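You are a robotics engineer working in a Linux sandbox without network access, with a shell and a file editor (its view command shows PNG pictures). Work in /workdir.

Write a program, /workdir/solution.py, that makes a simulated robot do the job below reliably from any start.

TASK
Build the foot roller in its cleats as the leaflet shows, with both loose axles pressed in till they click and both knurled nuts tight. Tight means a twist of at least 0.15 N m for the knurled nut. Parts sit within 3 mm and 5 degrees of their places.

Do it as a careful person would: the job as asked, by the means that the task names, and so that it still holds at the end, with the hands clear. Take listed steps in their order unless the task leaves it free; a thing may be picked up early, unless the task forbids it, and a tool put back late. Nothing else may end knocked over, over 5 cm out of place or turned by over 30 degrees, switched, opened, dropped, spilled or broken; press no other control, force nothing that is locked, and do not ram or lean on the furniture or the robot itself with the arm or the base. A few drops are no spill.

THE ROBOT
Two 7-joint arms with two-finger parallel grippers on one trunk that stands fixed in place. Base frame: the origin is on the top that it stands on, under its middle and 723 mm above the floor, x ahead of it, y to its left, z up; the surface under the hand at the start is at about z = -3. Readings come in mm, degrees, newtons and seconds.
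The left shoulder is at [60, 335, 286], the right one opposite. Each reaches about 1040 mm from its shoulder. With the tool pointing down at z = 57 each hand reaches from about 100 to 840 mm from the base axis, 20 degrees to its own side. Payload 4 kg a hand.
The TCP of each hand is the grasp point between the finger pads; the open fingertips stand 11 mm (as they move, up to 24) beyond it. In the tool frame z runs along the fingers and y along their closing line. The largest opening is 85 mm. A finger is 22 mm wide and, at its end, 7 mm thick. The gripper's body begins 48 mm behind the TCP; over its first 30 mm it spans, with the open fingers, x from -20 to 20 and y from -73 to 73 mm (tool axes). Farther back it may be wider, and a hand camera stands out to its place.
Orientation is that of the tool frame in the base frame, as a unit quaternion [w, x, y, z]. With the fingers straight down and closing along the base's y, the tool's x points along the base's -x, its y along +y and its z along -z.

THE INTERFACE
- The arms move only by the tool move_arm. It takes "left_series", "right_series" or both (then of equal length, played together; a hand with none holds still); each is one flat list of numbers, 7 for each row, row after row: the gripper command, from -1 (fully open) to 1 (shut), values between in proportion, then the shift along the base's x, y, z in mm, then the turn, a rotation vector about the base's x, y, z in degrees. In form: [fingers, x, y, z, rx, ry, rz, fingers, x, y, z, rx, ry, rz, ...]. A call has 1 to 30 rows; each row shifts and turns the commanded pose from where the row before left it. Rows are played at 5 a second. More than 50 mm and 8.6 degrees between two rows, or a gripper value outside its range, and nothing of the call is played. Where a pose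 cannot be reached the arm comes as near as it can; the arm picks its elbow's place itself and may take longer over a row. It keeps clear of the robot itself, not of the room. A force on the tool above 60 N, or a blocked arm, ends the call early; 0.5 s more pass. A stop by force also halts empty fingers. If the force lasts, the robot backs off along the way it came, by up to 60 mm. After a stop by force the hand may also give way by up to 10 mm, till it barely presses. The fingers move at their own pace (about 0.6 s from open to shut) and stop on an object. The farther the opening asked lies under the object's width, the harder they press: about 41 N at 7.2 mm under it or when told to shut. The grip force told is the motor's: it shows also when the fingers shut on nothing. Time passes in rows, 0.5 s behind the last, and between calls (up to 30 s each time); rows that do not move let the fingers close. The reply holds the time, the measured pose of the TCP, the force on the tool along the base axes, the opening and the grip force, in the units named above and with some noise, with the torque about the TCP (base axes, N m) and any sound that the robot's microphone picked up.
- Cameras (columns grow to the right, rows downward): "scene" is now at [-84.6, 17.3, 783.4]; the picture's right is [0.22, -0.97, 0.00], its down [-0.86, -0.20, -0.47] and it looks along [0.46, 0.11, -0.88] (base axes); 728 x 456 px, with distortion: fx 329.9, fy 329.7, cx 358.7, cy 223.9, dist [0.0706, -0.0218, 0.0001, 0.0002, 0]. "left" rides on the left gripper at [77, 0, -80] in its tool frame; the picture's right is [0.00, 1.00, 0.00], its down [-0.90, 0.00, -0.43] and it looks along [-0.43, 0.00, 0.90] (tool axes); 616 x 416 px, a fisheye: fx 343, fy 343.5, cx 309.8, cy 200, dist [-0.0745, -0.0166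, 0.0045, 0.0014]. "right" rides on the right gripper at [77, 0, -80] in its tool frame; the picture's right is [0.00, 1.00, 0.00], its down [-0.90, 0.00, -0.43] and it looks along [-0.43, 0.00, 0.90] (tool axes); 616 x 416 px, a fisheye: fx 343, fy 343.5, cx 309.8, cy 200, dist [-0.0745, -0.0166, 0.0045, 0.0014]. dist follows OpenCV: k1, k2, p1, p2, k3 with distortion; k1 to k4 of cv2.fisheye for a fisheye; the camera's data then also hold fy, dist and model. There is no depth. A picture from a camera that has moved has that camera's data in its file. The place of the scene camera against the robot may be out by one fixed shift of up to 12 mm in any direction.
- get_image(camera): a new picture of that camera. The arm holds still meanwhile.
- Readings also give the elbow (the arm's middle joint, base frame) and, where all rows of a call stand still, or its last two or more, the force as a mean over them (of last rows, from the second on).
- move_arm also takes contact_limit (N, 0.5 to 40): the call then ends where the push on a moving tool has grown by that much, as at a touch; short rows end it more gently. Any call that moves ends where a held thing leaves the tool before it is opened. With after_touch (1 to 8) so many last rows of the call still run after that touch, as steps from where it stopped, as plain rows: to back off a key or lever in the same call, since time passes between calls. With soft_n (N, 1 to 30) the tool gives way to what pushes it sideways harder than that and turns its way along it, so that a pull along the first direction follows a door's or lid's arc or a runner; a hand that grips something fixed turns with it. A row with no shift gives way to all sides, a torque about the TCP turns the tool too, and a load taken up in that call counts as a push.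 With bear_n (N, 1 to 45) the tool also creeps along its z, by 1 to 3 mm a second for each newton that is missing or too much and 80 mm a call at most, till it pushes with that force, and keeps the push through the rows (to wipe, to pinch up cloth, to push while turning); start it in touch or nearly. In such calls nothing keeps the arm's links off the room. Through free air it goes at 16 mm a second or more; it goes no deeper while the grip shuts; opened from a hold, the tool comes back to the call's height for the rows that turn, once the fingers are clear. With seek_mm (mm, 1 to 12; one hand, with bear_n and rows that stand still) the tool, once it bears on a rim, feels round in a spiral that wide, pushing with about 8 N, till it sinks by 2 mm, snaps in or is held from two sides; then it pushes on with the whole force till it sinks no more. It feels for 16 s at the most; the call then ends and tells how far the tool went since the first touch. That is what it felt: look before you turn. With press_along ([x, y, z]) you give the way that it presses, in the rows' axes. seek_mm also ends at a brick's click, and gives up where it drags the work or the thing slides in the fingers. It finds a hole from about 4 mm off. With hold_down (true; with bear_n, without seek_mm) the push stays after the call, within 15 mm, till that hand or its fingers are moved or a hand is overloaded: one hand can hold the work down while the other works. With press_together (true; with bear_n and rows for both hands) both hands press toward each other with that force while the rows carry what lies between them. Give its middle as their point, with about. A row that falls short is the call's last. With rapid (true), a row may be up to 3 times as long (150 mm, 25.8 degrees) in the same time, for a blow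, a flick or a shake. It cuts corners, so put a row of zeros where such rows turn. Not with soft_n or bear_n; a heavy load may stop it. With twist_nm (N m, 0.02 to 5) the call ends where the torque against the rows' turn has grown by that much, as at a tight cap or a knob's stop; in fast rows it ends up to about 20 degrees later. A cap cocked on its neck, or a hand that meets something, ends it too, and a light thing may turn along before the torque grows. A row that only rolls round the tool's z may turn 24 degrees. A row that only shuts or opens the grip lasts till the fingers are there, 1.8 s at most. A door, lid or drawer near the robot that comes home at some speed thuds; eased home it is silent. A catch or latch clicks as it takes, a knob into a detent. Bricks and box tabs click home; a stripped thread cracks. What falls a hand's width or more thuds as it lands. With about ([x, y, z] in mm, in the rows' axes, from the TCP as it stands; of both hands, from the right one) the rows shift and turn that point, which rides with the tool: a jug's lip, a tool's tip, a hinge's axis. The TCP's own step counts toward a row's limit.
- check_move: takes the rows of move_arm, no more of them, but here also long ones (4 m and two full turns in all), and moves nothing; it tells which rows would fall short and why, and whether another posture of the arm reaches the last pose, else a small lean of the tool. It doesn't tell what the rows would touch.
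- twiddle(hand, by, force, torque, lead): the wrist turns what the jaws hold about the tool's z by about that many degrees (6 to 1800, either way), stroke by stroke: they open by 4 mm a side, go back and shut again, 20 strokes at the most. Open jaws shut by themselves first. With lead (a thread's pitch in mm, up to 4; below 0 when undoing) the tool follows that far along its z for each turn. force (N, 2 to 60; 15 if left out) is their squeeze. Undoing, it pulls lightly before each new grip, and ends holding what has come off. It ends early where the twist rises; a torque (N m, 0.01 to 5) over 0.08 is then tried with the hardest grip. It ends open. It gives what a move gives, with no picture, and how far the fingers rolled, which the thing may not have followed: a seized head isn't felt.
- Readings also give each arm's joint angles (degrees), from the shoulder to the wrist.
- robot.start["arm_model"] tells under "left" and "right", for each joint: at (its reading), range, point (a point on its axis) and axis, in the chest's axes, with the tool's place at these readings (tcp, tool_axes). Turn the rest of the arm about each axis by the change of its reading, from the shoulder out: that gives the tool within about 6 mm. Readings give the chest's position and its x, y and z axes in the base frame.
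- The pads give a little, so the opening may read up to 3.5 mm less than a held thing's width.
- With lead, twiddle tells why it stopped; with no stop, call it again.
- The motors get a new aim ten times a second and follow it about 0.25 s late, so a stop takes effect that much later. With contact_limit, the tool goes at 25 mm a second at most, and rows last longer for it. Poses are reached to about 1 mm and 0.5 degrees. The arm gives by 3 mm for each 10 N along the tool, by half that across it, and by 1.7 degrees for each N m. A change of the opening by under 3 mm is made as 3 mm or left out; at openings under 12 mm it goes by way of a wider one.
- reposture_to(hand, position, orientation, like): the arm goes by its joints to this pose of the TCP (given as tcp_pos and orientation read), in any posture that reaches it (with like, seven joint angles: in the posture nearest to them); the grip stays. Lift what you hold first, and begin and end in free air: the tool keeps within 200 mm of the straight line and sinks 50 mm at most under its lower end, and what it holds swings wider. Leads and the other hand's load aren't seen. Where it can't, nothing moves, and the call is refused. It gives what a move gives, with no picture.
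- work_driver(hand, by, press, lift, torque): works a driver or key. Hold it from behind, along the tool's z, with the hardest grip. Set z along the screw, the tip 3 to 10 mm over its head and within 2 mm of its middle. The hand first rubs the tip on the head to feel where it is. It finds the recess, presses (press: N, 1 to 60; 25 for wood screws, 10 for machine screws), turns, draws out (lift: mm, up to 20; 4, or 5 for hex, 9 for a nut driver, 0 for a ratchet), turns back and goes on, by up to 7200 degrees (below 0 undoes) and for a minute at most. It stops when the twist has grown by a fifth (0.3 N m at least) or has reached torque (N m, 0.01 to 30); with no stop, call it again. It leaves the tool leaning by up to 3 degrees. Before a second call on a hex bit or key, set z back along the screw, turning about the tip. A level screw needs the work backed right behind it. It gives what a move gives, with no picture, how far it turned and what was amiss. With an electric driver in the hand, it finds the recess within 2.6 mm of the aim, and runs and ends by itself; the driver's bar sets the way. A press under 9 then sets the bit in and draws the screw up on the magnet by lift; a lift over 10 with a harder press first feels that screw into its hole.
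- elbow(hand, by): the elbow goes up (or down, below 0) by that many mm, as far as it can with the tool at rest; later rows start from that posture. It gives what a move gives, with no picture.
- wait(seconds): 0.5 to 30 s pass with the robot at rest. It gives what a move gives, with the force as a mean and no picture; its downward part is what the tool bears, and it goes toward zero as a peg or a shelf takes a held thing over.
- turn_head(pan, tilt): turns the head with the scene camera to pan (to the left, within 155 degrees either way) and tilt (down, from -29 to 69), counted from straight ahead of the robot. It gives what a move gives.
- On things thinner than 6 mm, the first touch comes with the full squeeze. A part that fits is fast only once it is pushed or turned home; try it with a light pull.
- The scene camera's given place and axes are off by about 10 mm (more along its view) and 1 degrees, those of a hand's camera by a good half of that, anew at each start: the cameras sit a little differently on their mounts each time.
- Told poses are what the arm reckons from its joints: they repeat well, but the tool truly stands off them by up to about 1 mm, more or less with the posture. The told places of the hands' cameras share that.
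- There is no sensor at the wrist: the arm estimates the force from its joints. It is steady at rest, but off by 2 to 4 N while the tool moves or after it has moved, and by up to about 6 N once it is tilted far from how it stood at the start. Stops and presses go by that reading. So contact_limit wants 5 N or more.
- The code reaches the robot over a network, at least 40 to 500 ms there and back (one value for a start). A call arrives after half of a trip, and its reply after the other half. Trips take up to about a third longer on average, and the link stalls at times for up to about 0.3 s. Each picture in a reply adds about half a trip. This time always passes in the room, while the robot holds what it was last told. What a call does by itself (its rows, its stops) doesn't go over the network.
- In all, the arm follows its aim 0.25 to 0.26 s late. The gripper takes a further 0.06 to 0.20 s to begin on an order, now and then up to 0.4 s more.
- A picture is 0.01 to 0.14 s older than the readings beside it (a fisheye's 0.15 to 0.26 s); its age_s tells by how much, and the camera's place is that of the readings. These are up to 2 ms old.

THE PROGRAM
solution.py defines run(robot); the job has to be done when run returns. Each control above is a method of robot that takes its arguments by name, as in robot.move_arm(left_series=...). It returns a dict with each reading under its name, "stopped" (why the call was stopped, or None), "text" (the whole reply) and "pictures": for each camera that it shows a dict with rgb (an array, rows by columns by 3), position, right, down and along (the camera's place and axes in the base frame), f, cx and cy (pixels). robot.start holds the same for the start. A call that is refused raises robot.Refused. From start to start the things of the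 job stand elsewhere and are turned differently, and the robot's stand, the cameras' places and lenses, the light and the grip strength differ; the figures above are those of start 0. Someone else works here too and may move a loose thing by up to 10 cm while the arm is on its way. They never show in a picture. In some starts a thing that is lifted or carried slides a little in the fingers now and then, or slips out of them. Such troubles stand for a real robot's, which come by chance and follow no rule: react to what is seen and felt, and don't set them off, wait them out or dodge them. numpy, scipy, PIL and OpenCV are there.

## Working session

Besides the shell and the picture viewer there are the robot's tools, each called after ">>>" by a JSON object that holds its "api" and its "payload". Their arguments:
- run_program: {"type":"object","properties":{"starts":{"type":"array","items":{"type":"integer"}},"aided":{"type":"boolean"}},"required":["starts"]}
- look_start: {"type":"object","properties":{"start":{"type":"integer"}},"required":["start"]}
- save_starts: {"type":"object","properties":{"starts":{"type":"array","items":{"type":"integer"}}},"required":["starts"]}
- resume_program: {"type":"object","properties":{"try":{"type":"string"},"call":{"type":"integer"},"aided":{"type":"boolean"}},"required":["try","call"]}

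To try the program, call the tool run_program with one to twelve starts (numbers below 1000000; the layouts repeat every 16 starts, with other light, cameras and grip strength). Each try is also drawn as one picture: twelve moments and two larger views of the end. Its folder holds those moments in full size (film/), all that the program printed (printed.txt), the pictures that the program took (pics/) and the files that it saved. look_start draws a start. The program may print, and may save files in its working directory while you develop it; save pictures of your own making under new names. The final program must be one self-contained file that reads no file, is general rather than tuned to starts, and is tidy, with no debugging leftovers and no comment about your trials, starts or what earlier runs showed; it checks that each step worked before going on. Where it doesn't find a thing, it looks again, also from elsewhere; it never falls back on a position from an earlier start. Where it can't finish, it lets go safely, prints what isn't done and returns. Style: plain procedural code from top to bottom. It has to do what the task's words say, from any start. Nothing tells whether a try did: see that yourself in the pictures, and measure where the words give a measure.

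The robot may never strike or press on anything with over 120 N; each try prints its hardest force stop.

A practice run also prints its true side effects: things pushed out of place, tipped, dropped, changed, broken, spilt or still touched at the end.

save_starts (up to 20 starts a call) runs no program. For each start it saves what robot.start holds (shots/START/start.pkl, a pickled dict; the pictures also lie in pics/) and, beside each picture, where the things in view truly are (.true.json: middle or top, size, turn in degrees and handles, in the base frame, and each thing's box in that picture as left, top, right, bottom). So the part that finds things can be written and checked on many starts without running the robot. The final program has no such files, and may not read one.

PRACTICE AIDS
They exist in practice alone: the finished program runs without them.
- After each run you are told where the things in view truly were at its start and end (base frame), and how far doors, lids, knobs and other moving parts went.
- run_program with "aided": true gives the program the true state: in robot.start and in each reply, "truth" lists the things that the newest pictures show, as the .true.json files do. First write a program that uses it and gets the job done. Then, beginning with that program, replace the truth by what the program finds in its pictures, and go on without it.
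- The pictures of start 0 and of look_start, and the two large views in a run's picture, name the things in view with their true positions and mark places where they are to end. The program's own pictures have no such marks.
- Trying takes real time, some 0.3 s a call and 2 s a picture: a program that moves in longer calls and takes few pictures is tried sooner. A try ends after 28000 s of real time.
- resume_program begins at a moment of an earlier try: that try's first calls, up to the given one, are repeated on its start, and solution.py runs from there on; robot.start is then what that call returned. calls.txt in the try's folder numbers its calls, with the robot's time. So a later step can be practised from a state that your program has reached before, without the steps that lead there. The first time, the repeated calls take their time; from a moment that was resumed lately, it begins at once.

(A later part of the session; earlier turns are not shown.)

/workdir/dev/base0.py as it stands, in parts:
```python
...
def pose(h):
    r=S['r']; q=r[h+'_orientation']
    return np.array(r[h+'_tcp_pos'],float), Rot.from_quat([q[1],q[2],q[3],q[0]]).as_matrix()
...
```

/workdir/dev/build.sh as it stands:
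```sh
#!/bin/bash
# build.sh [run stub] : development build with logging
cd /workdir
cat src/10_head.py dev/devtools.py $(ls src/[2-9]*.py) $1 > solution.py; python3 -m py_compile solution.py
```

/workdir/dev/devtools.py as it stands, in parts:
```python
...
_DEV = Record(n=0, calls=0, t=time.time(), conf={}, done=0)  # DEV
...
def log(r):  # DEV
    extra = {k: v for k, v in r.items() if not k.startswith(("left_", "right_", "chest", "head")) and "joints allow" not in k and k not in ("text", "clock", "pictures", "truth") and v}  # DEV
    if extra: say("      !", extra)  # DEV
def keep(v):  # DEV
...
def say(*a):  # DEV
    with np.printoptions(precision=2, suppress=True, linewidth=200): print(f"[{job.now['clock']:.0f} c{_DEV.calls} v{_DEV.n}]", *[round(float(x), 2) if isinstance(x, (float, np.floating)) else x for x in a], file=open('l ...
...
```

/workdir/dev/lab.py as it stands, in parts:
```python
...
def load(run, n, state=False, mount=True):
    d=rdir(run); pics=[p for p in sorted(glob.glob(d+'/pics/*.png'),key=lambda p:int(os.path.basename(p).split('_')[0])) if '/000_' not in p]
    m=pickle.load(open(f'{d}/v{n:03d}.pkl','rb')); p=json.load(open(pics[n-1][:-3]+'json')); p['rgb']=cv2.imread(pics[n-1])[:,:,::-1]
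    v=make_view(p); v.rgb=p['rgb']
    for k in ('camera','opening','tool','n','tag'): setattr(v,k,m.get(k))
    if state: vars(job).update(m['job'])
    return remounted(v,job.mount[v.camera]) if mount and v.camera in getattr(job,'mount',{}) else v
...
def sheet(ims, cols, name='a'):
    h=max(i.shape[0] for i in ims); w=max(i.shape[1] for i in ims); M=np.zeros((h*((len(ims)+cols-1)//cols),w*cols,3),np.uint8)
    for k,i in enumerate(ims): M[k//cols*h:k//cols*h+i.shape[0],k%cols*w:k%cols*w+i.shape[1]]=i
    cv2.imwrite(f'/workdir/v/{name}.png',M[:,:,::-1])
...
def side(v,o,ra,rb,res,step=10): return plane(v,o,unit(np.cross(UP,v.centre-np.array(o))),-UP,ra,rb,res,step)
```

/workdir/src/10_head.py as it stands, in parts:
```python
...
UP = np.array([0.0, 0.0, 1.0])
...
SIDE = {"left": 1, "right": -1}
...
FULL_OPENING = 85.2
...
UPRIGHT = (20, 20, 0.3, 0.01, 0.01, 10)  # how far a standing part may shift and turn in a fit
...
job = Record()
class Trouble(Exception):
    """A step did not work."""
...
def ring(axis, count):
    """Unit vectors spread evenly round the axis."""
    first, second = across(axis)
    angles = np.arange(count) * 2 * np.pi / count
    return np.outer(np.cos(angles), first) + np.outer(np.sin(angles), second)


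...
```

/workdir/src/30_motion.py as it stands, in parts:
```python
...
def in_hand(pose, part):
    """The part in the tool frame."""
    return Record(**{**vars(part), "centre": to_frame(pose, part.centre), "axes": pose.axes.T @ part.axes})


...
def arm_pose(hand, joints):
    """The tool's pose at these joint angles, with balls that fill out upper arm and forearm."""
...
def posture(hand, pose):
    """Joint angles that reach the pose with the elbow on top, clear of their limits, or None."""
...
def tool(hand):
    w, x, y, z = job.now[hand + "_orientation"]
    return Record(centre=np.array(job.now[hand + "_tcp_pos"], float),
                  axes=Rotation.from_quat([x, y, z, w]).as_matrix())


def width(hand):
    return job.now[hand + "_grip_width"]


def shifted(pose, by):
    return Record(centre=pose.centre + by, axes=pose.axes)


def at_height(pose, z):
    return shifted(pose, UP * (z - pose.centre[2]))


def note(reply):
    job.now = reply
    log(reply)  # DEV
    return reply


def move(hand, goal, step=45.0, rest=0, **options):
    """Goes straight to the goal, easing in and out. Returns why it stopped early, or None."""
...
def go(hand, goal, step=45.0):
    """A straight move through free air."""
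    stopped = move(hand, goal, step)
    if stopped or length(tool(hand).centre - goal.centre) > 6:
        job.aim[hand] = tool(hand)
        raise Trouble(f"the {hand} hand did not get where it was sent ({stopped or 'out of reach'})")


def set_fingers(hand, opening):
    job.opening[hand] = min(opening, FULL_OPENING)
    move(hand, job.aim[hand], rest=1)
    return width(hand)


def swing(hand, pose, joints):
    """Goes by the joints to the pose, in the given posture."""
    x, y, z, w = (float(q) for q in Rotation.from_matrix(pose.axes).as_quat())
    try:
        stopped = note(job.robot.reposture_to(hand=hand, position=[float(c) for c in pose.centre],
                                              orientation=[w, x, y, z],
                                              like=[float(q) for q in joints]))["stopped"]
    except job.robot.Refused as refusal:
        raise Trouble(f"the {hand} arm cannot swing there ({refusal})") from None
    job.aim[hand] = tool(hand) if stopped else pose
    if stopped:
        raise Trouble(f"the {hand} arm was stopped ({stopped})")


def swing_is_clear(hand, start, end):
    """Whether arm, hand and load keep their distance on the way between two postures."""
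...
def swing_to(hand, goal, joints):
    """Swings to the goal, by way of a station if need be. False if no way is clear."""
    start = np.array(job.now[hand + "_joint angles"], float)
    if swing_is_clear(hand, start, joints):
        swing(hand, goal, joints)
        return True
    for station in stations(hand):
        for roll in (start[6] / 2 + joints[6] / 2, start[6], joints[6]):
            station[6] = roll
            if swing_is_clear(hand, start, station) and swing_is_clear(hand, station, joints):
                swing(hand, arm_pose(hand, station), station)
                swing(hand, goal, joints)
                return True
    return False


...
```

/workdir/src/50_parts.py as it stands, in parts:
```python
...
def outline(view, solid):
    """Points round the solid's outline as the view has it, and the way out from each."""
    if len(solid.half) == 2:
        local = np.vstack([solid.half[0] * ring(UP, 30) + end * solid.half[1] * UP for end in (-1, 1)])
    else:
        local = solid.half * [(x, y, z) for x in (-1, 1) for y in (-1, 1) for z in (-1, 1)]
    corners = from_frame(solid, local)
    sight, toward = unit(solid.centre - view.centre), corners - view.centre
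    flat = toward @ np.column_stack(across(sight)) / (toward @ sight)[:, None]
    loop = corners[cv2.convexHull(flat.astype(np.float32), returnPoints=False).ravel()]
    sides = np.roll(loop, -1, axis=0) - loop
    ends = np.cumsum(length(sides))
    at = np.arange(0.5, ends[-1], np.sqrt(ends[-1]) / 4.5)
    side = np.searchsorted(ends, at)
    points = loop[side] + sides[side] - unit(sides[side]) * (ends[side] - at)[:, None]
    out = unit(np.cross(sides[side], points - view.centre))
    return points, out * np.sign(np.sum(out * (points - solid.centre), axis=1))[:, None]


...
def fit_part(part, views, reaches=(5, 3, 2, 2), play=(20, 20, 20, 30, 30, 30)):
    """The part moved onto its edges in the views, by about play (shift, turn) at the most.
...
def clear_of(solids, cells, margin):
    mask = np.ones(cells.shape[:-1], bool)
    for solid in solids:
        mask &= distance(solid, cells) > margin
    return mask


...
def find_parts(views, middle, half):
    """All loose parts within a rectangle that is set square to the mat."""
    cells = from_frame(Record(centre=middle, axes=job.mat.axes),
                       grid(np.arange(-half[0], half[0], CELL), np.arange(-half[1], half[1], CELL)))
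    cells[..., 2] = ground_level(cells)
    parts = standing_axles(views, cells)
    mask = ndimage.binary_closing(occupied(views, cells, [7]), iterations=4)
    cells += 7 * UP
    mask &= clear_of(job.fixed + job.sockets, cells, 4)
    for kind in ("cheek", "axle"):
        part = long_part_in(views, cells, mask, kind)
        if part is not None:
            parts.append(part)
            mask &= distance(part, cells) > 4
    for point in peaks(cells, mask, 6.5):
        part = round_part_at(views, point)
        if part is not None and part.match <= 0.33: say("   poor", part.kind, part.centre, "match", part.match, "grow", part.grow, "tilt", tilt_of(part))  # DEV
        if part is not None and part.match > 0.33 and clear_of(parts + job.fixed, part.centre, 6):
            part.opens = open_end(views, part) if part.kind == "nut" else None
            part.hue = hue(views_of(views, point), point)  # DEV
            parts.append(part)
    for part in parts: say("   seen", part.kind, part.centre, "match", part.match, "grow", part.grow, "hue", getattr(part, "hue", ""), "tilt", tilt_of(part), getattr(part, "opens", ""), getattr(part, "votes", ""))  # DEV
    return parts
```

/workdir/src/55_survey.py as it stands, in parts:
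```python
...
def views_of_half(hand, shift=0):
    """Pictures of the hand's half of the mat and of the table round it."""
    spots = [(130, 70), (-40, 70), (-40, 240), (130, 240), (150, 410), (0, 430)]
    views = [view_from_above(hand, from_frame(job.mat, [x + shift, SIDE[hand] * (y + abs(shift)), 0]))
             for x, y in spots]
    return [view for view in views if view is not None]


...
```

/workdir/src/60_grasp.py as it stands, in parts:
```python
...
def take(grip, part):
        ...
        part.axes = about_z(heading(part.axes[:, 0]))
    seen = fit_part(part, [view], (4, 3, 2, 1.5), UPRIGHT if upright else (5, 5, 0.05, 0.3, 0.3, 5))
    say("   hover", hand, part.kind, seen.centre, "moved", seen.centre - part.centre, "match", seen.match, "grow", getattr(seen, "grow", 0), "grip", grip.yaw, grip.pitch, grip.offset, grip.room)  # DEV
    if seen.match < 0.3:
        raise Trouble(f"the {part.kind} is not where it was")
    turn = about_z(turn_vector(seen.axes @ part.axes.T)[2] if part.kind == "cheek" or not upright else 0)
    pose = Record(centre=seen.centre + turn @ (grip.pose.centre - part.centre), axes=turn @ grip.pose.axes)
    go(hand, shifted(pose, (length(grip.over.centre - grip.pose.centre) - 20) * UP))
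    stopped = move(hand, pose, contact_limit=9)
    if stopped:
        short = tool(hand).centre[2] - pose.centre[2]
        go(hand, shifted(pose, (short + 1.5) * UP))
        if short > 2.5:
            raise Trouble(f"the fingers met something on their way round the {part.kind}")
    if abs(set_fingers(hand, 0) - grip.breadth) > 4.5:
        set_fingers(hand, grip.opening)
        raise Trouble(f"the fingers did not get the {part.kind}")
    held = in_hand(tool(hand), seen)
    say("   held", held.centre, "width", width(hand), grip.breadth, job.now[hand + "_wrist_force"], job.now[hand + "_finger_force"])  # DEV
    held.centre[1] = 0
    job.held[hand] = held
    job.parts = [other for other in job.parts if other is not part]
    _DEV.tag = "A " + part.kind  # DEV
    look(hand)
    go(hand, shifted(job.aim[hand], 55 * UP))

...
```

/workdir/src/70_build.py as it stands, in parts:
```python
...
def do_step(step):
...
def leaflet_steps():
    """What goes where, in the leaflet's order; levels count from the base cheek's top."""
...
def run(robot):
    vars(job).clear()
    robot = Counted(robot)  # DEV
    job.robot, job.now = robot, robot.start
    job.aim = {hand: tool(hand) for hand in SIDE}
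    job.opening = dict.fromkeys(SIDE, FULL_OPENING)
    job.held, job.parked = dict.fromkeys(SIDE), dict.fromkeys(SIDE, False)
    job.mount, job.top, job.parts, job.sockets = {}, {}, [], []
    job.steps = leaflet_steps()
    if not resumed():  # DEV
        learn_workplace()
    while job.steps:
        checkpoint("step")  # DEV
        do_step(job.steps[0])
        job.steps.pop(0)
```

View /workdir/v/a.png

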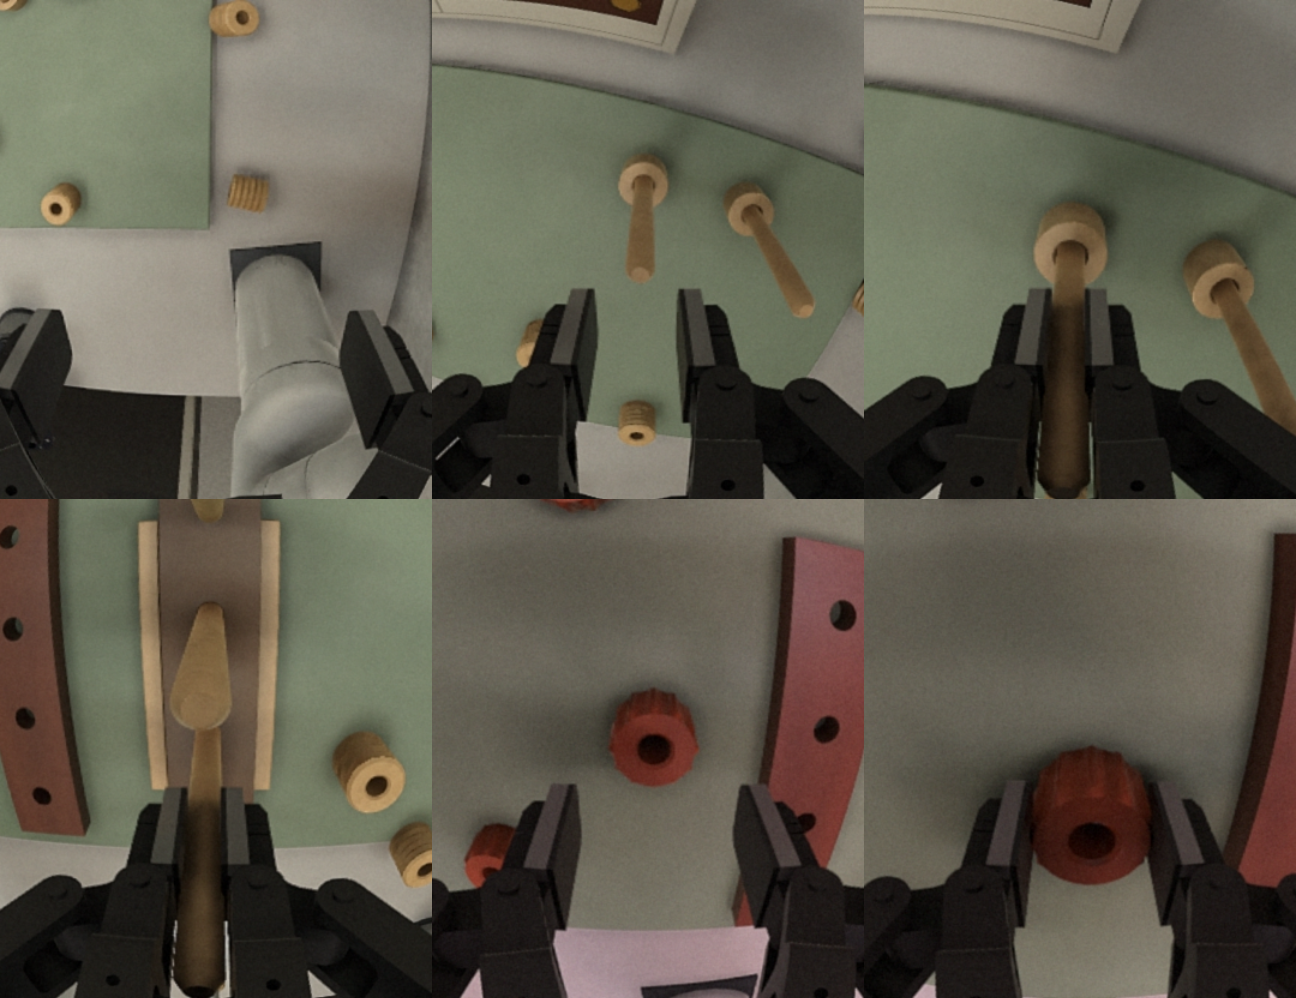

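```bash
cd /workdir && python3 - <<'E'
p='dev/lab.py'; s=open(p).read()
s=s.replace(" if '/000_' not in p]","][-len(glob.glob(d+'/v*.pkl')):]")
open(p,'w').write(s)
p='dev/devtools.py'; s=open(p).read()
s=s.replace('''("left_", "right_", "chest", "head"))''','''("left_", "right_", "chest", "head", "stopped in"))''').replace('''say("      !", extra)''','''say("      !", {k: v.split("; the commanded")[0].replace("the force on the tool changed by as much as was asked", "touch") if isinstance(v, str) else v for k, v in extra.items()})''')
open(p,'w').write(s)
p='src/50_parts.py'; s=open(p).read()
s=s.replace('''        local = np.vstack([solid.half[0] * ring(UP, 30) + end * solid.half[1] * UP for end in (-1, 1)])
''','''        narrower, shorter = TAPERS.get(solid.kind, (0, 0))
        local = np.vstack([radius * ring(UP, 30) + end * half * UP for end in (-1, 1)
                           for radius, half in (solid.half - [narrower, 0], solid.half - [0, shorter])])
''')
open(p,'w').write(s)
p='src/10_head.py'; s=open(p).read()
s=s.replace('''ROW = ''','''TAPERS = {"axle": (2, 7)}  # by how much the ends narrow, and over what length
ROW = ''')
open(p,'w').write(s)
E
cat > /tmp/p.py <<'E'
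exec(open('dev/lab.py').read())
r='009_start0'; ims=[]
for n in (1,4):
  v=load(r,n,True)
  for p in [p for p in job.parts if p.kind=='axle']:
    o=[]
    for t in ((0,0),(1.5,4),(1.5,7),(2,4),(2,7),(2.5,7),(2,10)):
      TAPERS['axle']=t; f=fit_part(p,[v],(4,3,2,1.5),UPRIGHT); o.append((*(f.centre-p.centre)[:2].round(1).tolist(),round(float(f.match),2)))
    print(o)
    ims.append(side(v,p.centre+UP*p.half[1],(-15,15),(-25,35),0.1,5))
v=load(r,2,True); p=[p for p in job.parts if p.kind=='axle'][0]; ims.append(side(v,p.centre+UP*p.half[1],(-15,15),(-25,35),0.1,5))
sheet(ims,4)
E
python3 /tmp/p.py; echo '{"state":"009_start0/c125.pkl"}' > dev/conf.json; dev/build.sh
```

```text
[(1.7, -0.2, 0.51), (0.0, -0.3, 0.55), (-0.2, -0.3, 0.55), (-0.3, -0.3, 0.56), (-1.0, -0.4, 0.58), (-1.5, -0.4, 0.58), (-1.1, -0.4, 0.52)]
[(-0.8, -1.1, 0.52), (-0.9, -1.1, 0.52), (-0.7, -1.0, 0.53), (-0.9, -1.2, 0.55), (-0.8, -1.1, 0.53), (-0.8, -1.1, 0.52), (-1.0, -1.2, 0.53)]
[(1.8, -0.7, 0.5), (0.1, -0.4, 0.55), (-0.1, -0.3, 0.54), (-0.2, -0.3, 0.56), (-0.9, -0.2, 0.57), (-1.4, -0.1, 0.58), (-1.6, -0.1, 0.52)]
```

>>> {"api": "resume_program", "payload": {"try": "009_start0", "call": 125, "aided": true}}

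```text
start 0: the program crashed; ended at 307 s after 53 calls; force stops 0; side effects: none; picture: runs/010_start0/film.png
truly, at the start (base frame, mm): fluted roller middle [307.0, 573.0, 9.0], turned -11.0 degrees; fluted roller middle [299.0, 437.0, 23.0], turned -97.0 degrees; fluted roller middle [362.0, 350.0, 23.0], turned 83.0 degrees; fluted roller middle [244.0, 572.0, 16.0], turned -178.0 degrees; fluted roller middle [386.0, 491.0, 23.0], turned -152.0 degrees; fluted roller middle [509.0, 508.0, 23.0], turned -157.0 degrees; fluted roller middle [562.0, 361.0, 13.0], turned -96.0 degrees; fluted roller middle [472.0, 367.0, 23.0], turned 41.0 degrees; grooved roller middle [183.0, 53.0, 27.0], turned 60.0 degrees; grooved roller middle [280.0, -31.0, 27.0], turned 73.0 degrees; grooved roller middle [198.0, -120.0, 27.0], turned -109.0 degrees; grooved roller middle [256.0, 99.0, 27.0], turned 16.0 degrees; grooved roller middle [182.0, -306.0, 13.0], turned -18.0 degrees; grooved roller middle [353.0, -308.0, 20.0], turned -140.0 degrees; drilled cheek middle [334.0, 279.0, 18.0], turned -7.0 degrees; wooden axle middle [426.0, -94.0, 76.0], turned -97.0 degrees
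truly, at the end (base frame, mm): fluted roller middle [307.0, 573.0, 9.0], turned -11.0 degrees; fluted roller middle [347.0, 175.0, 64.0], turned -93.0 degrees; fluted roller middle [347.0, 176.0, 38.0], turned 82.0 degrees; fluted roller middle [244.0, 572.0, 16.0], turned -178.0 degrees; fluted roller middle [390.0, 437.0, 23.0], turned -146.0 degrees; fluted roller middle [509.0, 508.0, 23.0], turned -157.0 degrees; fluted roller middle [562.0, 361.0, 13.0], turned -96.0 degrees; fluted roller middle [297.0, 181.0, 38.0], turned 39.0 degrees; grooved roller middle [183.0, 53.0, 27.0], turned 60.0 degrees; grooved roller middle [280.0, -31.0, 27.0], turned 73.0 degrees; grooved roller middle [198.0, -120.0, 27.0], turned -109.0 degrees; grooved roller middle [256.0, 99.0, 27.0], turned 16.0 degrees; grooved roller middle [182.0, -306.0, 13.0], turned -18.0 degrees; grooved roller middle [353.0, -308.0, 20.0], turned -140.0 degrees; drilled cheek middle [334.0, 279.0, 18.0], turned -7.0 degrees; wooden axle middle [347.0, 175.0, 80.0], turned -112.0 degrees
Traceback (most recent call last):
  File "solution.py", line 1390, in run
    do_step(job.steps[0])
    ~~~~~~~^^^^^^^^^^^^^^
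  File "solution.py", line 1350, in do_step
    hand = fetch(step.kind, hands_for(step))
  File "solution.py", line 1285, in fetch
    take(grip, part)
    ~~~~^^^^^^^^^^^^
  File "solution.py", line 1249, in take
    raise Trouble(f"the fingers did not get the {part.kind}")
<run_path>.Trouble: the fingers did not get the fluted
```

```bash
cd /workdir; d=$(ls -d runs/* | tail -1); echo $d; cut -c1-210 $d/log.txt; tail -2 $d/calls.txt
```

```text
runs/010_start0
[224 c126 v0] STEP 2 fluted 26.0 0.0 real 86
[233 c130 v1]    hover left fluted [362.8  349.91  22.63] moved [ 0.2  -0.35 -0.05] match 0.74 grow 0.08 grip 173.38 0 [ 0.    0.   19.21] 8.28
[238 c133 v1]    held [ 0.4  -0.16 19.27] width 34.5 32.6 [-1.0, 0.0, 1.6] 40.9
[246 c139 v3]    at [ 0.06 -0.15 45.4 ] F [-1.2, -0.2, 0.5] T [0.01, -0.22, 0.02] w 34.5
[249 c141 v3] STEP 3 fluted -26.0 0.0 real 111
[255 c145 v4]    hover left fluted [471.99 366.38  22.53] moved [ 0.01 -0.26 -0.04] match 0.51 grow 0.04 grip 173.38 0 [ 0.    0.   19.21] 8.17
[260 c148 v4]    held [-0.06  0.09 19.07] width 34.5 32.6 [0.0, 0.1, 2.1] 40.9
[271 c155 v6]    at [-0.37  0.34 45.9 ] F [-0.4, -0.3, 1.0] T [0.0, -0.06, 0.01] w 34.5
[274 c157 v6] STEP 4 fluted 26.0 27.0 real 137
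[279 c160 v7]    hover left fluted [299.45 436.88  22.73] moved [-0.04 -0.36 -0.04] match 0.79 grow 0.05 grip 173.38 0 [ 0.    0.   19.21] 8.38
[283 c163 v7]    held [-0.13 -0.16 19.27] width 34.5 32.6 [-0.6, 0.2, 1.4] 40.5
[293 c169 v9]    at [-0.17  0.02 19.72] F [0.0, 0.9, 1.8] T [-0.14, 0.07, 0.02] w 34.5
[296 c171 v9] STEP 5 fluted -26.0 27.0 real 159
[301 c174 v10]    hover left fluted [387.1  491.25  22.62] moved [ 0.24 -0.21 -0.05] match 0.78 grow 0.17 grip 173.38 0 [ 0.    0.   19.21] 8.28
177 305.5 s move_arm
178 306.9 s move_arm
```

```bash
cd /workdir && python3 - <<'E'
p='src/10_head.py'; s=open(p).read()
s=s.replace('"axle": (2, 7)','"axle": (1.7, 5)')
open(p,'w').write(s)

p='src/30_motion.py'; s=open(p).read()
s=s.replace('''    job.now = reply
''','''    job.now = reply
    job.heard += str(reply.get("heard") or "")
''')
open(p,'w').write(s)

p='src/50_parts.py'; s=open(p).read()
s=s.replace("mask &= clear_of(job.fixed + job.sockets, cells, 4)","mask &= clear_of(job.fixed + job.sockets, cells, 4)")
open(p,'w').write(s)

p='src/55_survey.py'; s=open(p).read()
s+='''

def survey(shift):
    """Finds all loose parts anew, from places that are shifted against the first ones."""
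    _DEV.tag = "survey%d" % _DEV.calls  # DEV
    hands = sorted(SIDE, key=job.parked.get)
    views = views_of_half(hands[0], shift) + views_of_half(hands[1], shift)
    job.parts = find_parts(views, job.mat.centre, job.mat.half + 200)
'''
s=s.replace('''    spots = [(130, 70)''','''    job.opening[hand] = FULL_OPENING
    spots = [(130, 70)''')
open(p,'w').write(s)

p='src/60_grasp.py'; s=open(p).read()
a=s.index("    stopped = move(hand, pose, contact_limit=9)"); b=s.index("    held = in_hand(tool(hand), seen)")
s=s[:a]+'''    short = 0
    if move(hand, pose, contact_limit=9):
        short = tool(hand).centre[2] - pose.centre[2]
        go(hand, shifted(pose, (short + 1.5) * UP))
    if short > 2.5 or abs(set_fingers(hand, 0) - grip.breadth) > 4.5:
        set_fingers(hand, grip.opening)
        go(hand, at_height(pose, grip.over.centre[2]))
        raise Trouble(f"the fingers did not get the {part.kind}")
'''+s[b:]
open(p,'w').write(s)

p='src/70_build.py'; s=open(p).read()
s=s.replace('''    job.steps = leaflet_steps()
''','''    job.steps, job.heard = leaflet_steps(), ""
''')
s=s.replace('''        do_step(job.steps[0])
        job.steps.pop(0)
''','''        for attempt in range(3):
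            try:
                do_step(job.steps[0])
                break
            except Trouble as trouble:
                say("TROUBLE", trouble)  # DEV
                for hand in SIDE:
                    if job.held[hand] is not None and width(hand) > 5:
                        return
                    job.held[hand] = None
                survey(0)
        else:
            return
        job.steps.pop(0)
''')
open(p,'w').write(s)
E
cat > dev/show.sh <<'E'
#!/bin/bash
# show.sh [grep -v pattern] : the last try's log
cd /workdir; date; d=$(ls -d runs/* | tail -1); echo $d; grep -v "${1:-zzzz}" $d/log.txt | sed -E 's/ +/ /g; s/\[ /[/g; s/ \]/]/g' | cut -c1-200
E
chmod +x dev/show.sh; echo '{"state":"010_start0/c171.pkl"}' > dev/conf.json; dev/build.sh
```

```text
(no output)
```

>>> {"api": "resume_program", "payload": {"try": "010_start0", "call": 171, "aided": true}}

```text
start 0: the program ran to its end; ended at 705 s after 244 calls; force stops 0; side effects: roller long5 is still touched; picture: runs/011_start0/film.png
truly, at the start (base frame, mm): fluted roller middle [307.0, 573.0, 9.0], turned -11.0 degrees; fluted roller middle [299.0, 437.0, 23.0], turned -97.0 degrees; fluted roller middle [362.0, 350.0, 23.0], turned 83.0 degrees; fluted roller middle [244.0, 572.0, 16.0], turned -178.0 degrees; fluted roller middle [386.0, 491.0, 23.0], turned -152.0 degrees; fluted roller middle [509.0, 508.0, 23.0], turned -157.0 degrees; fluted roller middle [562.0, 361.0, 13.0], turned -96.0 degrees; fluted roller middle [472.0, 367.0, 23.0], turned 41.0 degrees; grooved roller middle [183.0, 53.0, 27.0], turned 60.0 degrees; grooved roller middle [280.0, -31.0, 27.0], turned 73.0 degrees; grooved roller middle [198.0, -120.0, 27.0],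 turned -109.0 degrees; grooved roller middle [256.0, 99.0, 27.0], turned 16.0 degrees; grooved roller middle [182.0, -306.0, 13.0], turned -18.0 degrees; grooved roller middle [353.0, -308.0, 20.0], turned -140.0 degrees; drilled cheek middle [334.0, 279.0, 18.0], turned -7.0 degrees; wooden axle middle [426.0, -94.0, 76.0], turned -97.0 degrees
truly, at the end (base frame, mm): fluted roller middle [297.0, 182.0, 90.0], turned 64.0 degrees; fluted roller middle [346.0, 175.0, 64.0], turned -99.0 degrees; fluted roller middle [347.0, 175.0, 38.0], turned 81.0 degrees; fluted roller middle [297.0, 182.0, 116.0], turned -38.0 degrees; fluted roller middle [297.0, 181.0, 64.0], turned -151.0 degrees; fluted roller middle [347.0, 176.0, 90.0], turned -157.0 degrees; fluted roller middle [347.0, 176.0, 116.0], turned -150.0 degrees; fluted roller middle [297.0, 181.0, 38.0], turned 39.0 degrees; grooved roller middle [248.0, 187.0, 43.0], turned 64.0 degrees; grooved roller middle [396.0, 169.0, 77.0], turned 69.0 degrees; grooved roller middle [247.0, 187.0, 77.0], turned -110.0 degrees; grooved roller middle [396.0, 170.0, 43.0], turned -1.0 degrees; grooved roller middle [182.0, -306.0, 69.0], turned -17.0 degrees; grooved roller middle [397.0, 170.0, 112.0], turned 163.0 degrees; drilled cheek middle [334.0, 279.0, 18.0], turned -7.0 degrees; wooden axle middle [347.0, 175.0, 80.0], turned -112.0 degrees
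```

```bash
cd /workdir && dev/show.sh
```

```text
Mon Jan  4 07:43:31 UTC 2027
runs/011_start0
[298 c172 v0] STEP 5 fluted -26.0 27.0 real 72
[302 c175 v1] hover left fluted [386.89 491.27 22.62] moved [0.03 -0.18 -0.06] match 0.75 grow 0.14 grip 173.38 0 [0. 0. 19.21] 8.28
[310 c180 v1] TROUBLE the fingers did not get the fluted
[352 c217 v13] seen cheek [334.19 278.85 17.65] match 0.67 grow -0.05 hue tilt 0.24 
[352 c217 v13] seen grooved [198.43 -119.61 26.94] match 0.65 grow 0.09 hue 0.17 tilt 0.0 None 
[352 c217 v13] seen grooved [256.8 98.93 26.82] match 0.68 grow 0.15 hue 0.18 tilt 0.0 None 
[352 c217 v13] seen grooved [280.13 -30.53 27.02] match 0.65 grow 0.18 hue 0.17 tilt 0.0 None 
[352 c217 v13] seen fluted [509.45 508.51 22.62] match 0.53 grow -0.22 hue -0.16 tilt 0.0 None 
[352 c217 v13] seen fluted [390.34 436.97 22.73] match 0.53 grow -0.17 hue -0.19 tilt 0.0 None 
[352 c217 v13] seen grooved [353.85 -307.52 19.27] match 0.78 grow -0.51 hue 0.13 tilt 25.54 None 
[352 c217 v13] seen grooved [182.91 -305.59 13.35] match 0.77 grow -0.81 hue 0.14 tilt 88.09 None 
[352 c217 v13] seen fluted [307.56 573.22 9.43] match 0.55 grow -0.47 hue -0.17 tilt 0.0 None 
[352 c217 v13] seen fluted [244.58 572.06 15.54] match 0.69 grow -0.53 hue -0.15 tilt 29.15 None 
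[352 c217 v13] seen fluted [562.5 360.82 13.84] match 0.65 grow -0.39 hue -0.19 tilt 87.52 None 
[352 c217 v13] seen grooved [183.18 53.07 27.01] match 0.65 grow -0.11 hue 0.15 tilt 0.0 None 
[352 c217 v13] seen nut [450.77 549.48 6.46] match 0.58 grow -0.4 hue 0.24 tilt 0.0 [-0. 0. -1.] [-0.99 -0.97 -0.88 -0.87 -0.72 -0.71 -0.6 -0.6]
[352 c217 v13] seen nut [482.27 -269.61 7.02] match 0.78 grow -0.91 hue 0.24 tilt 85.25 None []
[370 c221 v14] hover left fluted [390.22 436.81 22.67] moved [-0.12 -0.17 -0.06] match 0.82 grow 0.16 grip 173.38 0 [0. 0. 19.21] 8.33
[374 c224 v14] held [0.22 -0.21 19.33] width 33.3 32.6 [-1.4, 0.2, 0.0] 40.9
[385 c230 v16] at [0.21 -0.19 19.56] F [-1.5, 0.8, 1.2] T [-0.19, -0.27, -0.04] w 33.3
[387 c232 v16] STEP 6 fluted 26.0 54.0 real 163
[392 c235 v17] hover left fluted [509.42 508.18 22.57] moved [-0.02 -0.33 -0.05] match 0.75 grow 0.05 grip 173.38 0 [0. 0. 19.21] 8.22
[396 c238 v17] held [-0.16 -0.24 19.53] width 33.6 32.6 [-1.1, 0.7, 0.6] 40.7
[408 c245 v19] ! {'stopped': 'stopped in row 4 (left hand): touch'}
[408 c245 v19] at [0.6 -0.48 0.08] F [-2.1, 0.8, 2.3] T [0.04, -0.29, 0.05] w 33.6
[411 c247 v19] STEP 7 fluted -26.0 54.0 real 190
[420 c250 v20] hover left fluted [307.25 572.3 9.37] moved [-0.31 -0.92 -0.06] match 0.78 grow 0.05 grip 98.38 0 [0. 0. 19.21] 7.74
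[425 c253 v20] held [-0.31 -0.65 18.94] width 32.7 32.6 [-0.9, 1.0, 1.0] 40.8
[440 c259 v22] ! {'stopped': 'stopped in row 4 (left hand): touch'}
[440 c259 v22] at [0.18 0.17 0.36] F [-1.3, 1.1, 2.7] T [-0.1, -0.18, 0.08] w 32.7
[443 c261 v22] STEP 8 fluted 26.0 81.0 real 224
[443 c261 v22] shift fluted tilt 87.52 to [471.15 363.08 34.58] 83.38 47.48
[453 c265 v23] hover left fluted [562.25 360.55 13.84] moved [-0.24 -0.27 -0.] match 0.71 grow -0.12 grip 173.25 -45 [2. 0. 15.27] 3.32
[457 c268 v23] held [2.21 0. 15.05] width 34.5 32.6 [1.0, -0.1, 2.7] 40.6
[482 c280 v25] hover left fluted [472.03 373.54 22.75] moved [0.31 0.58 -0.04] match 0.79 grow 0.11 grip 173.38 0 [0. 0. 19.21] 8.39
[486 c283 v25] held [-0.58 -0.07 19.05] width 32.7 32.6 [-1.4, -0.7, 0.2] 40.8
[497 c290 v27] ! {'stopped': 'stopped in row 4 (left hand): touch'}
[497 c290 v27] at [0.08 -0.23 -0.04] F [-0.9, 0.0, 1.7] T [-0.01, -0.08, 0.06] w 32.7
[500 c292 v27] STEP 9 fluted -26.0 81.0 real 286
[500 c292 v27] shift fluted tilt 29.15 to [273.53 485.81 35.66] 233.38 14.15
[510 c295 v28] hover left fluted [243.7 571.64 15.54] moved [-0.88 -0.42 -0.] match 0.62 grow -0.21 grip 92.38 -15 [4. 0. 12.27] 4.78
[515 c298 v28] held [3.9 -0.05 12.62] width 34.5 32.6 [-0.8, -0.2, 0.6] 40.5
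[535 c308 v30] hover left fluted [274.39 485.26 22.73] moved [0.77 -0.61 -0.06] match 0.74 grow 0.09 grip 173.38 0 [0. 0. 19.21] 8.39
[540 c311 v30] held [-0.34 -0.06 19.27] width 33.6 32.6 [-0.8, -0.8, 1.2] 40.9
[550 c317 v32] ! {'stopped': 'stopped in row 4 (left hand): touch'}
[550 c317 v32] at [0.35 0.07 0.34] F [-0.7, 0.0, 1.4] T [0.09, 0.0, 0.07] w 33.6
[552 c319 v32] STEP 10 grooved 78.0 0.0 real 349
[558 c323 v33] hover left grooved [256.84 98.45 26.76] moved [0.04 -0.48 -0.06] match 0.86 grow 0.08 grip 188.38 0 [0. 0. 21.39] 8.99
[563 c326 v33] held [-0.29 0.17 21.74] width 33.9 33.94 [-0.8, -0.5, 0.7] 40.9
[575 c333 v35] at [-0.56 0.2 47.12] F [0.5, 0.1, 1.8] T [-0.02, 0.14, 0.02] w 33.9
[578 c335 v35] STEP 11 grooved -78.0 0.0 real 383
[582 c338 v36] hover left grooved [183.12 52.75 26.94] moved [-0.07 -0.32 -0.07] match 0.84 grow 0.03 grip 173.38 0 [0. 0. 21.39] 14.93
[586 c341 v36] held [-0.23 0.12 21.76] width 33.6 33.94 [-0.3, 1.0, -0.8] 41.3
[598 c348 v38] at [-0.12 -0.21 47.6] F [0.3, -0.3, 1.0] T [0.04, 0.07, 0.01] w 33.6
[601 c350 v38] STEP 12 grooved 78.0 36.0 real 413
[605 c353 v39] hover left grooved [280.24 -31.02 26.96] moved [0.12 -0.49 -0.07] match 0.91 grow 0.11 grip 173.38 0 [0. 0. 21.39] 14.94
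[609 c356 v39] held [-0.08 -0.18 21.84] width 33.9 33.94 [-0.6, 0.2, 1.8] 40.6
[621 c363 v41] at [-0.34 0.18 12.4] F [-0.3, -0.2, 0.3] T [0.05, -0.18, 0.0] w 33.9
[624 c365 v41] STEP 13 grooved -78.0 36.0 real 443
[628 c368 v42] hover left grooved [198.35 -120.16 26.88] moved [-0.08 -0.55 -0.06] match 0.88 grow 0.08 grip 173.38 0 [0. 0. 21.39] 14.86
[632 c371 v42] held [0.31 0.13 21.62] width 33.6 33.94 [-2.0, 0.2, 0.7] 40.8
[642 c377 v44] at [-0.08 0.23 13.73] F [0.3, -0.7, 0.7] T [-0.03, 0.02, -0.02] w 33.6
[644 c379 v44] STEP 14 grooved 78.0 72.0 real 473
[644 c379 v44] shift grooved tilt 25.54 to [342.04 -245.12 36.21] 203.38 25.54
[652 c382 v45] hover left grooved [353.66 -307.53 19.27] moved [-0.19 -0. -0.] match 0.78 grow -0.21 grip -95.52 0 [2. 0. 9.13] 8.35
[657 c385 v45] held [2.02 -0.51 9.43] width 33.6 33.94 [-1.0, 0.4, 1.2] 40.8
[672 c395 v47] hover left grooved [340.37 -246.31 27.04] moved [0.5 -0.14 -0.06] match 0.89 grow 0.12 grip 173.38 0 [0. 0. 21.39] 15.02
[676 c398 v47] held [-0.41 0.06 21.06] width 33.9 33.94 [-1.1, 0.4, 1.1] 40.6
[686 c404 v49] ! {'stopped': 'stopped in row 4 (left hand): touch'}
[686 c404 v49] at [0.32 0.02 0.27] F [0.3, 0.3, 2.0] T [0.12, 0.13, -0.05] w 33.9
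[689 c406 v49] STEP 15 grooved -78.0 72.0 real 529
[689 c406 v49] shift grooved tilt 88.09 to [222.12 -221.44 35.69] 83.38 -43.09
[698 c409 v50] hover left grooved [182.38 -306.74 13.35] moved [-0.53 -1.15 -0.] match 0.81 grow -0.02 grip 252.52 45 [2. 0. 13.63] 2.87
[703 c412 v50] held [1.6 0.06 13.35] width 34.5 33.94 [-1.2, -0.3, 1.7] 40.8
[704 c415 v51] TROUBLE the left arm cannot swing there (it found no way there; nothing moved)
```

```bash
cd /workdir && tail -3 runs/011_start0/trace.txt; python3 - <<'E'
p='src/30_motion.py'; s=open(p).read()
s=s.replace('''in the given posture."""''','''in the given posture. False if the robot refuses."""''')
s=s.replace('''    except job.robot.Refused as refusal:
        raise Trouble(f"the {hand} arm cannot swing there ({refusal})") from None
''','''    except job.robot.Refused:
        say("   refused", hand, job.now[hand + "_joint angles"], joints)  # DEV
        return False
''')
s=s.replace('''arm was stopped ({stopped})")
''','''arm was stopped ({stopped})")
    return True
''')
s=s.replace('''    if swing_is_clear(hand, start, joints):
        swing(hand, goal, joints)
        return True''','''    if swing_is_clear(hand, start, joints) and swing(hand, goal, joints):
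        return True''')
s=s.replace('''            if swing_is_clear(hand, start, station) and swing_is_clear(hand, station, joints):
                swing(hand, arm_pose(hand, station), station)
                swing(hand, goal, joints)
                return True''','''            if (swing_is_clear(hand, start, station) and swing_is_clear(hand, station, joints)
                    and swing(hand, arm_pose(hand, station), station)):
                return swing(hand, goal, joints)''')
open(p,'w').write(s)
E
echo '{"state":"011_start0/c406.pkl"}' > dev/conf.json; dev/build.sh
```

```text
412 702.9 move_arm {} left [184.9, -298.8, 23.9] [-1.2, -0.3, 1.7] [0.21, -0.16, 0.14] 34.5 [65.3, 54.1, 0.0, 103.1, 66.6, -31.6, 149.7] None
413 None get_image {'camera': 'left'} right None None None None None None
414 704.4 move_arm {} left [184.6, -299.0, 79.9] [-0.4, 0.3, -1.6] [-0.17, 0.03, 0.03] 34.5 [63.6, 47.2, -2.6, 103.5, 77.5, -27.8, 138.1] None
```

>>> {"api": "resume_program", "payload": {"try": "011_start0", "call": 406, "aided": true}}

```text
start 0: the program ran to its end; ended at 908 s after 86 calls; force stops 0; side effects: roller nut2 is still touched; picture: runs/012_start0/film.png
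truly, at the start (base frame, mm): fluted roller middle [307.0, 573.0, 9.0], turned -11.0 degrees; fluted roller middle [299.0, 437.0, 23.0], turned -97.0 degrees; fluted roller middle [362.0, 350.0, 23.0], turned 83.0 degrees; fluted roller middle [244.0, 572.0, 16.0], turned -178.0 degrees; fluted roller middle [386.0, 491.0, 23.0], turned -152.0 degrees; fluted roller middle [509.0, 508.0, 23.0], turned -157.0 degrees; fluted roller middle [562.0, 361.0, 13.0], turned -96.0 degrees; fluted roller middle [472.0, 367.0, 23.0], turned 41.0 degrees; grooved roller middle [183.0, 53.0, 27.0], turned 60.0 degrees; grooved roller middle [280.0, -31.0, 27.0], turned 73.0 degrees; grooved roller middle [198.0, -120.0, 27.0], turned -109.0 degrees; grooved roller middle [256.0, 99.0, 27.0], turned 16.0 degrees; grooved roller middle [182.0, -306.0, 13.0], turned -18.0 degrees; grooved roller middle [353.0, -308.0, 20.0], turned -140.0 degrees; drilled cheek middle [334.0, 279.0, 18.0], turned -7.0 degrees; wooden axle middle [426.0, -94.0, 76.0], turned -97.0 degrees
truly, at the end (base frame, mm): fluted roller middle [298.0, 182.0, 90.0], turned 65.0 degrees; fluted roller middle [347.0, 176.0, 64.0], turned -98.0 degrees; fluted roller middle [347.0, 176.0, 38.0], turned 81.0 degrees; fluted roller middle [298.0, 182.0, 116.0], turned -37.0 degrees; fluted roller middle [297.0, 181.0, 64.0], turned -151.0 degrees; fluted roller middle [348.0, 177.0, 90.0], turned -156.0 degrees; fluted roller middle [348.0, 177.0, 116.0], turned -149.0 degrees; fluted roller middle [298.0, 181.0, 38.0], turned 39.0 degrees; grooved roller middle [249.0, 187.0, 42.0], turned 64.0 degrees; grooved roller middle [397.0, 171.0, 77.0], turned 70.0 degrees; grooved roller middle [249.0, 186.0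, 77.0], turned -122.0 degrees; grooved roller middle [396.0, 171.0, 42.0], turned -1.0 degrees; grooved roller middle [249.0, 187.0, 111.0], turned 138.0 degrees; grooved roller middle [397.0, 171.0, 111.0], turned 164.0 degrees; drilled cheek middle [323.0, 179.0, 136.0], turned -6.0 degrees; wooden axle middle [347.0, 176.0, 80.0], turned -111.0 degrees
```

```bash
cd /workdir && dev/show.sh
```

```text
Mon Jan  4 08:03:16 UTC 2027
runs/012_start0
[690 c407 v0] STEP 15 grooved -78.0 72.0 real 408
[690 c407 v0] shift grooved tilt 88.09 to [222.12 -221.44 35.69] 83.38 -43.09
[699 c410 v1] hover left grooved [182.34 -306.69 13.35] moved [-0.57 -1.09 -0.] match 0.78 grow -0.03 grip 252.52 45 [2. 0. 13.63] 2.87
[704 c413 v1] held [2.32 0.23 13.18] width 34.5 33.94 [-1.9, -0.3, 0.0] 40.6
[706 c416 v2] refused left [64.0, 47.2, -1.9, 103.4, 77.6, -28.2, 137.9] [61.36 40.05 0. 117.85 58.47 -27.56 -28.]
[713 c418 v2] refused left [31.5, -0.1, 5.1, 103.1, 0.2, 77.1, 55.2] [61.36 40.05 0. 117.85 58.47 -27.56 -28.]
[739 c428 v3] hover left grooved [221.44 -231.79 27.04] moved [0.77 0.05 -0.06] match 0.89 grow 0.08 grip 173.38 0 [0. 0. 21.39] 15.02
[744 c431 v3] held [-0.36 0.07 21.86] width 32.7 33.94 [-0.6, 0.5, 0.2] 40.4
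[753 c437 v5] ! {'stopped': 'stopped in row 4 (left hand): touch'}
[753 c437 v5] at [0.05 -0.19 -0.73] F [-1.2, -0.4, 0.9] T [0.02, -0.08, 0.17] w 32.7
[756 c439 v5] STEP 16 cheek 0 108 real 479
[763 c443 v6] hover left cheek [334.01 278.96 17.56] moved [-0.18 0.11 -0.09] match 0.99 grow 0.0 grip 173.35 0 [0. 0. 17.21] 2.98
[768 c446 v6] held [-0.24 0.14 17.14] width 45.9 46.02 [-0.3, -0.9, -0.7] 40.9
[779 c453 v8] ! {'stopped': 'stopped in row 14 (left hand): touch'}
[779 c453 v8] at [-0.12 -0.46 0.36] F [-1.5, 0.1, 0.6] T [-0.08, -0.14, 0.04] w 45.9
[782 c455 v8] STEP 17 nut 78.0 124 real 513
[791 c458 v9] hover left nut [450.27 547.67 6.45] moved [-0.5 -1.81 -0.] match 0.9 grow 0.1 grip 83.38 0 [0. 0. 20.44] 6.08
[796 c461 v9] held [-0.21 -0.49 20.75] width 26.4 24.55 [0.9, -0.1, 1.2] 40.9
[809 c467 v11] ! {'stopped': 'stopped in row 11 (left hand): touch'}
[809 c467 v11] at [1.22 0.09 7.63] F [-0.1, 0.0, 1.9] T [0.08, -0.15, -0.04] w 26.4
[873 c468 v11] ! {'fingers rolled': 970.0, 'strokes': 6}
[873 c468 v11] at [0.12 1.69 3.63] F [-0.9, 0.3, -1.2] T [-0.11, -0.21, 0.12] w 40.5
[875 c470 v11] STEP 18 nut -78.0 124 real 1087
[875 c470 v11] shift nut tilt 85.25 to [385.49 -242.34 30.75] 143.38 -65.25
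[888 c475 v12] hover right nut [477.8 -267.65 7.02] moved [-4.47 1.96 0.] match 0.69 grow 0.3 grip 174.51 20 [-2. 0. 20.4] 3.21
[892 c478 v12] held [-2.18 -0.07 20.32] width 26.1 24.55 [0.5, -0.4, 1.7] 40.3
[899 c482 v13] refused right [8.2, 0.2, -5.2, 102.7, 0.2, 77.2, 78.1] [68.63 56.1 0. 137.73 81.44 62.38 164.92]
[899 c483 v13] refused right [8.2, 0.2, -5.2, 102.7, 0.2, 77.2, 78.1] [68.63 56.1 0. 137.73 81.44 62.38 164.92]
[902 c485 v13] refused right [7.9, 0.1, -5.4, 102.8, 0.2, 77.0, 121.6] [68.63 56.1 0. 137.73 81.44 62.38 164.92]
[902 c486 v13] refused right [7.9, 0.1, -5.4, 102.8, 0.2, 77.0, 121.6] [68.63 56.1 0. 137.73 81.44 62.38 164.92]
[904 c488 v13] refused right [7.8, 0.1, -5.4, 103.0, 0.0, 76.8, 143.5] [68.63 56.1 0. 137.73 81.44 62.38 164.92]
[906 c490 v13] refused right [7.9, -1.0, -5.2, 90.4, -0.1, 90.5, 143.6] [68.63 56.1 0. 137.73 81.44 62.38 164.92]
[908 c492 v13] refused right [7.9, 0.1, -5.3, 103.0, 0.0, 76.8, 154.4] [68.63 56.1 0. 137.73 81.44 62.38 164.92]
[908 c492 v13] TROUBLE the right hand has no clear way there
```

```bash
cd /workdir && grep -A40 "^468" runs/012_start0/texts.txt | grep -v "^right\|^chest\|^head" | cut -c1-400; cat > /tmp/p.py <<'E'
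exec(open('dev/lab.py').read())
r='012_start0'
vs=[load(r,n,True) for n in (7,8,9,10,11,12)]
ims=[cv2.resize(np.ascontiguousarray(v.rgb[100:,150:470]),None,fx=1.2,fy=1.2) for v in vs]
sheet(ims,3)
a=cv2.imread('v/a.png'); f=cv2.imread('runs/012_start0/film.png')[600:]; f=cv2.resize(f,(a.shape[1],int(400*a.shape[1]/1280))); cv2.imwrite('v/a.png',np.vstack([a,f]))
E
python3 /tmp/p.py
```

```text
468 clock: 873.1
left_tcp_pos: [397.2, 171.6, 178.8]
left_orientation: [0.006, 0.625, 0.781, 0.0]
left_wrist_force: [-0.9, 0.3, -1.2]
left_mean force: [-0.9, 0.3, -1.13]
left_torque: [-0.11, -0.21, 0.12]
left_grip_width: 40.5
left_finger_force: 0.1
left_joint angles: [-25.0, 52.9, -91.0, 110.3, 54.8, 78.2, 175.2]
left_elbow: [355.9, 481.1, 544.9]
fingers rolled: 970.0
strokes: 6
```

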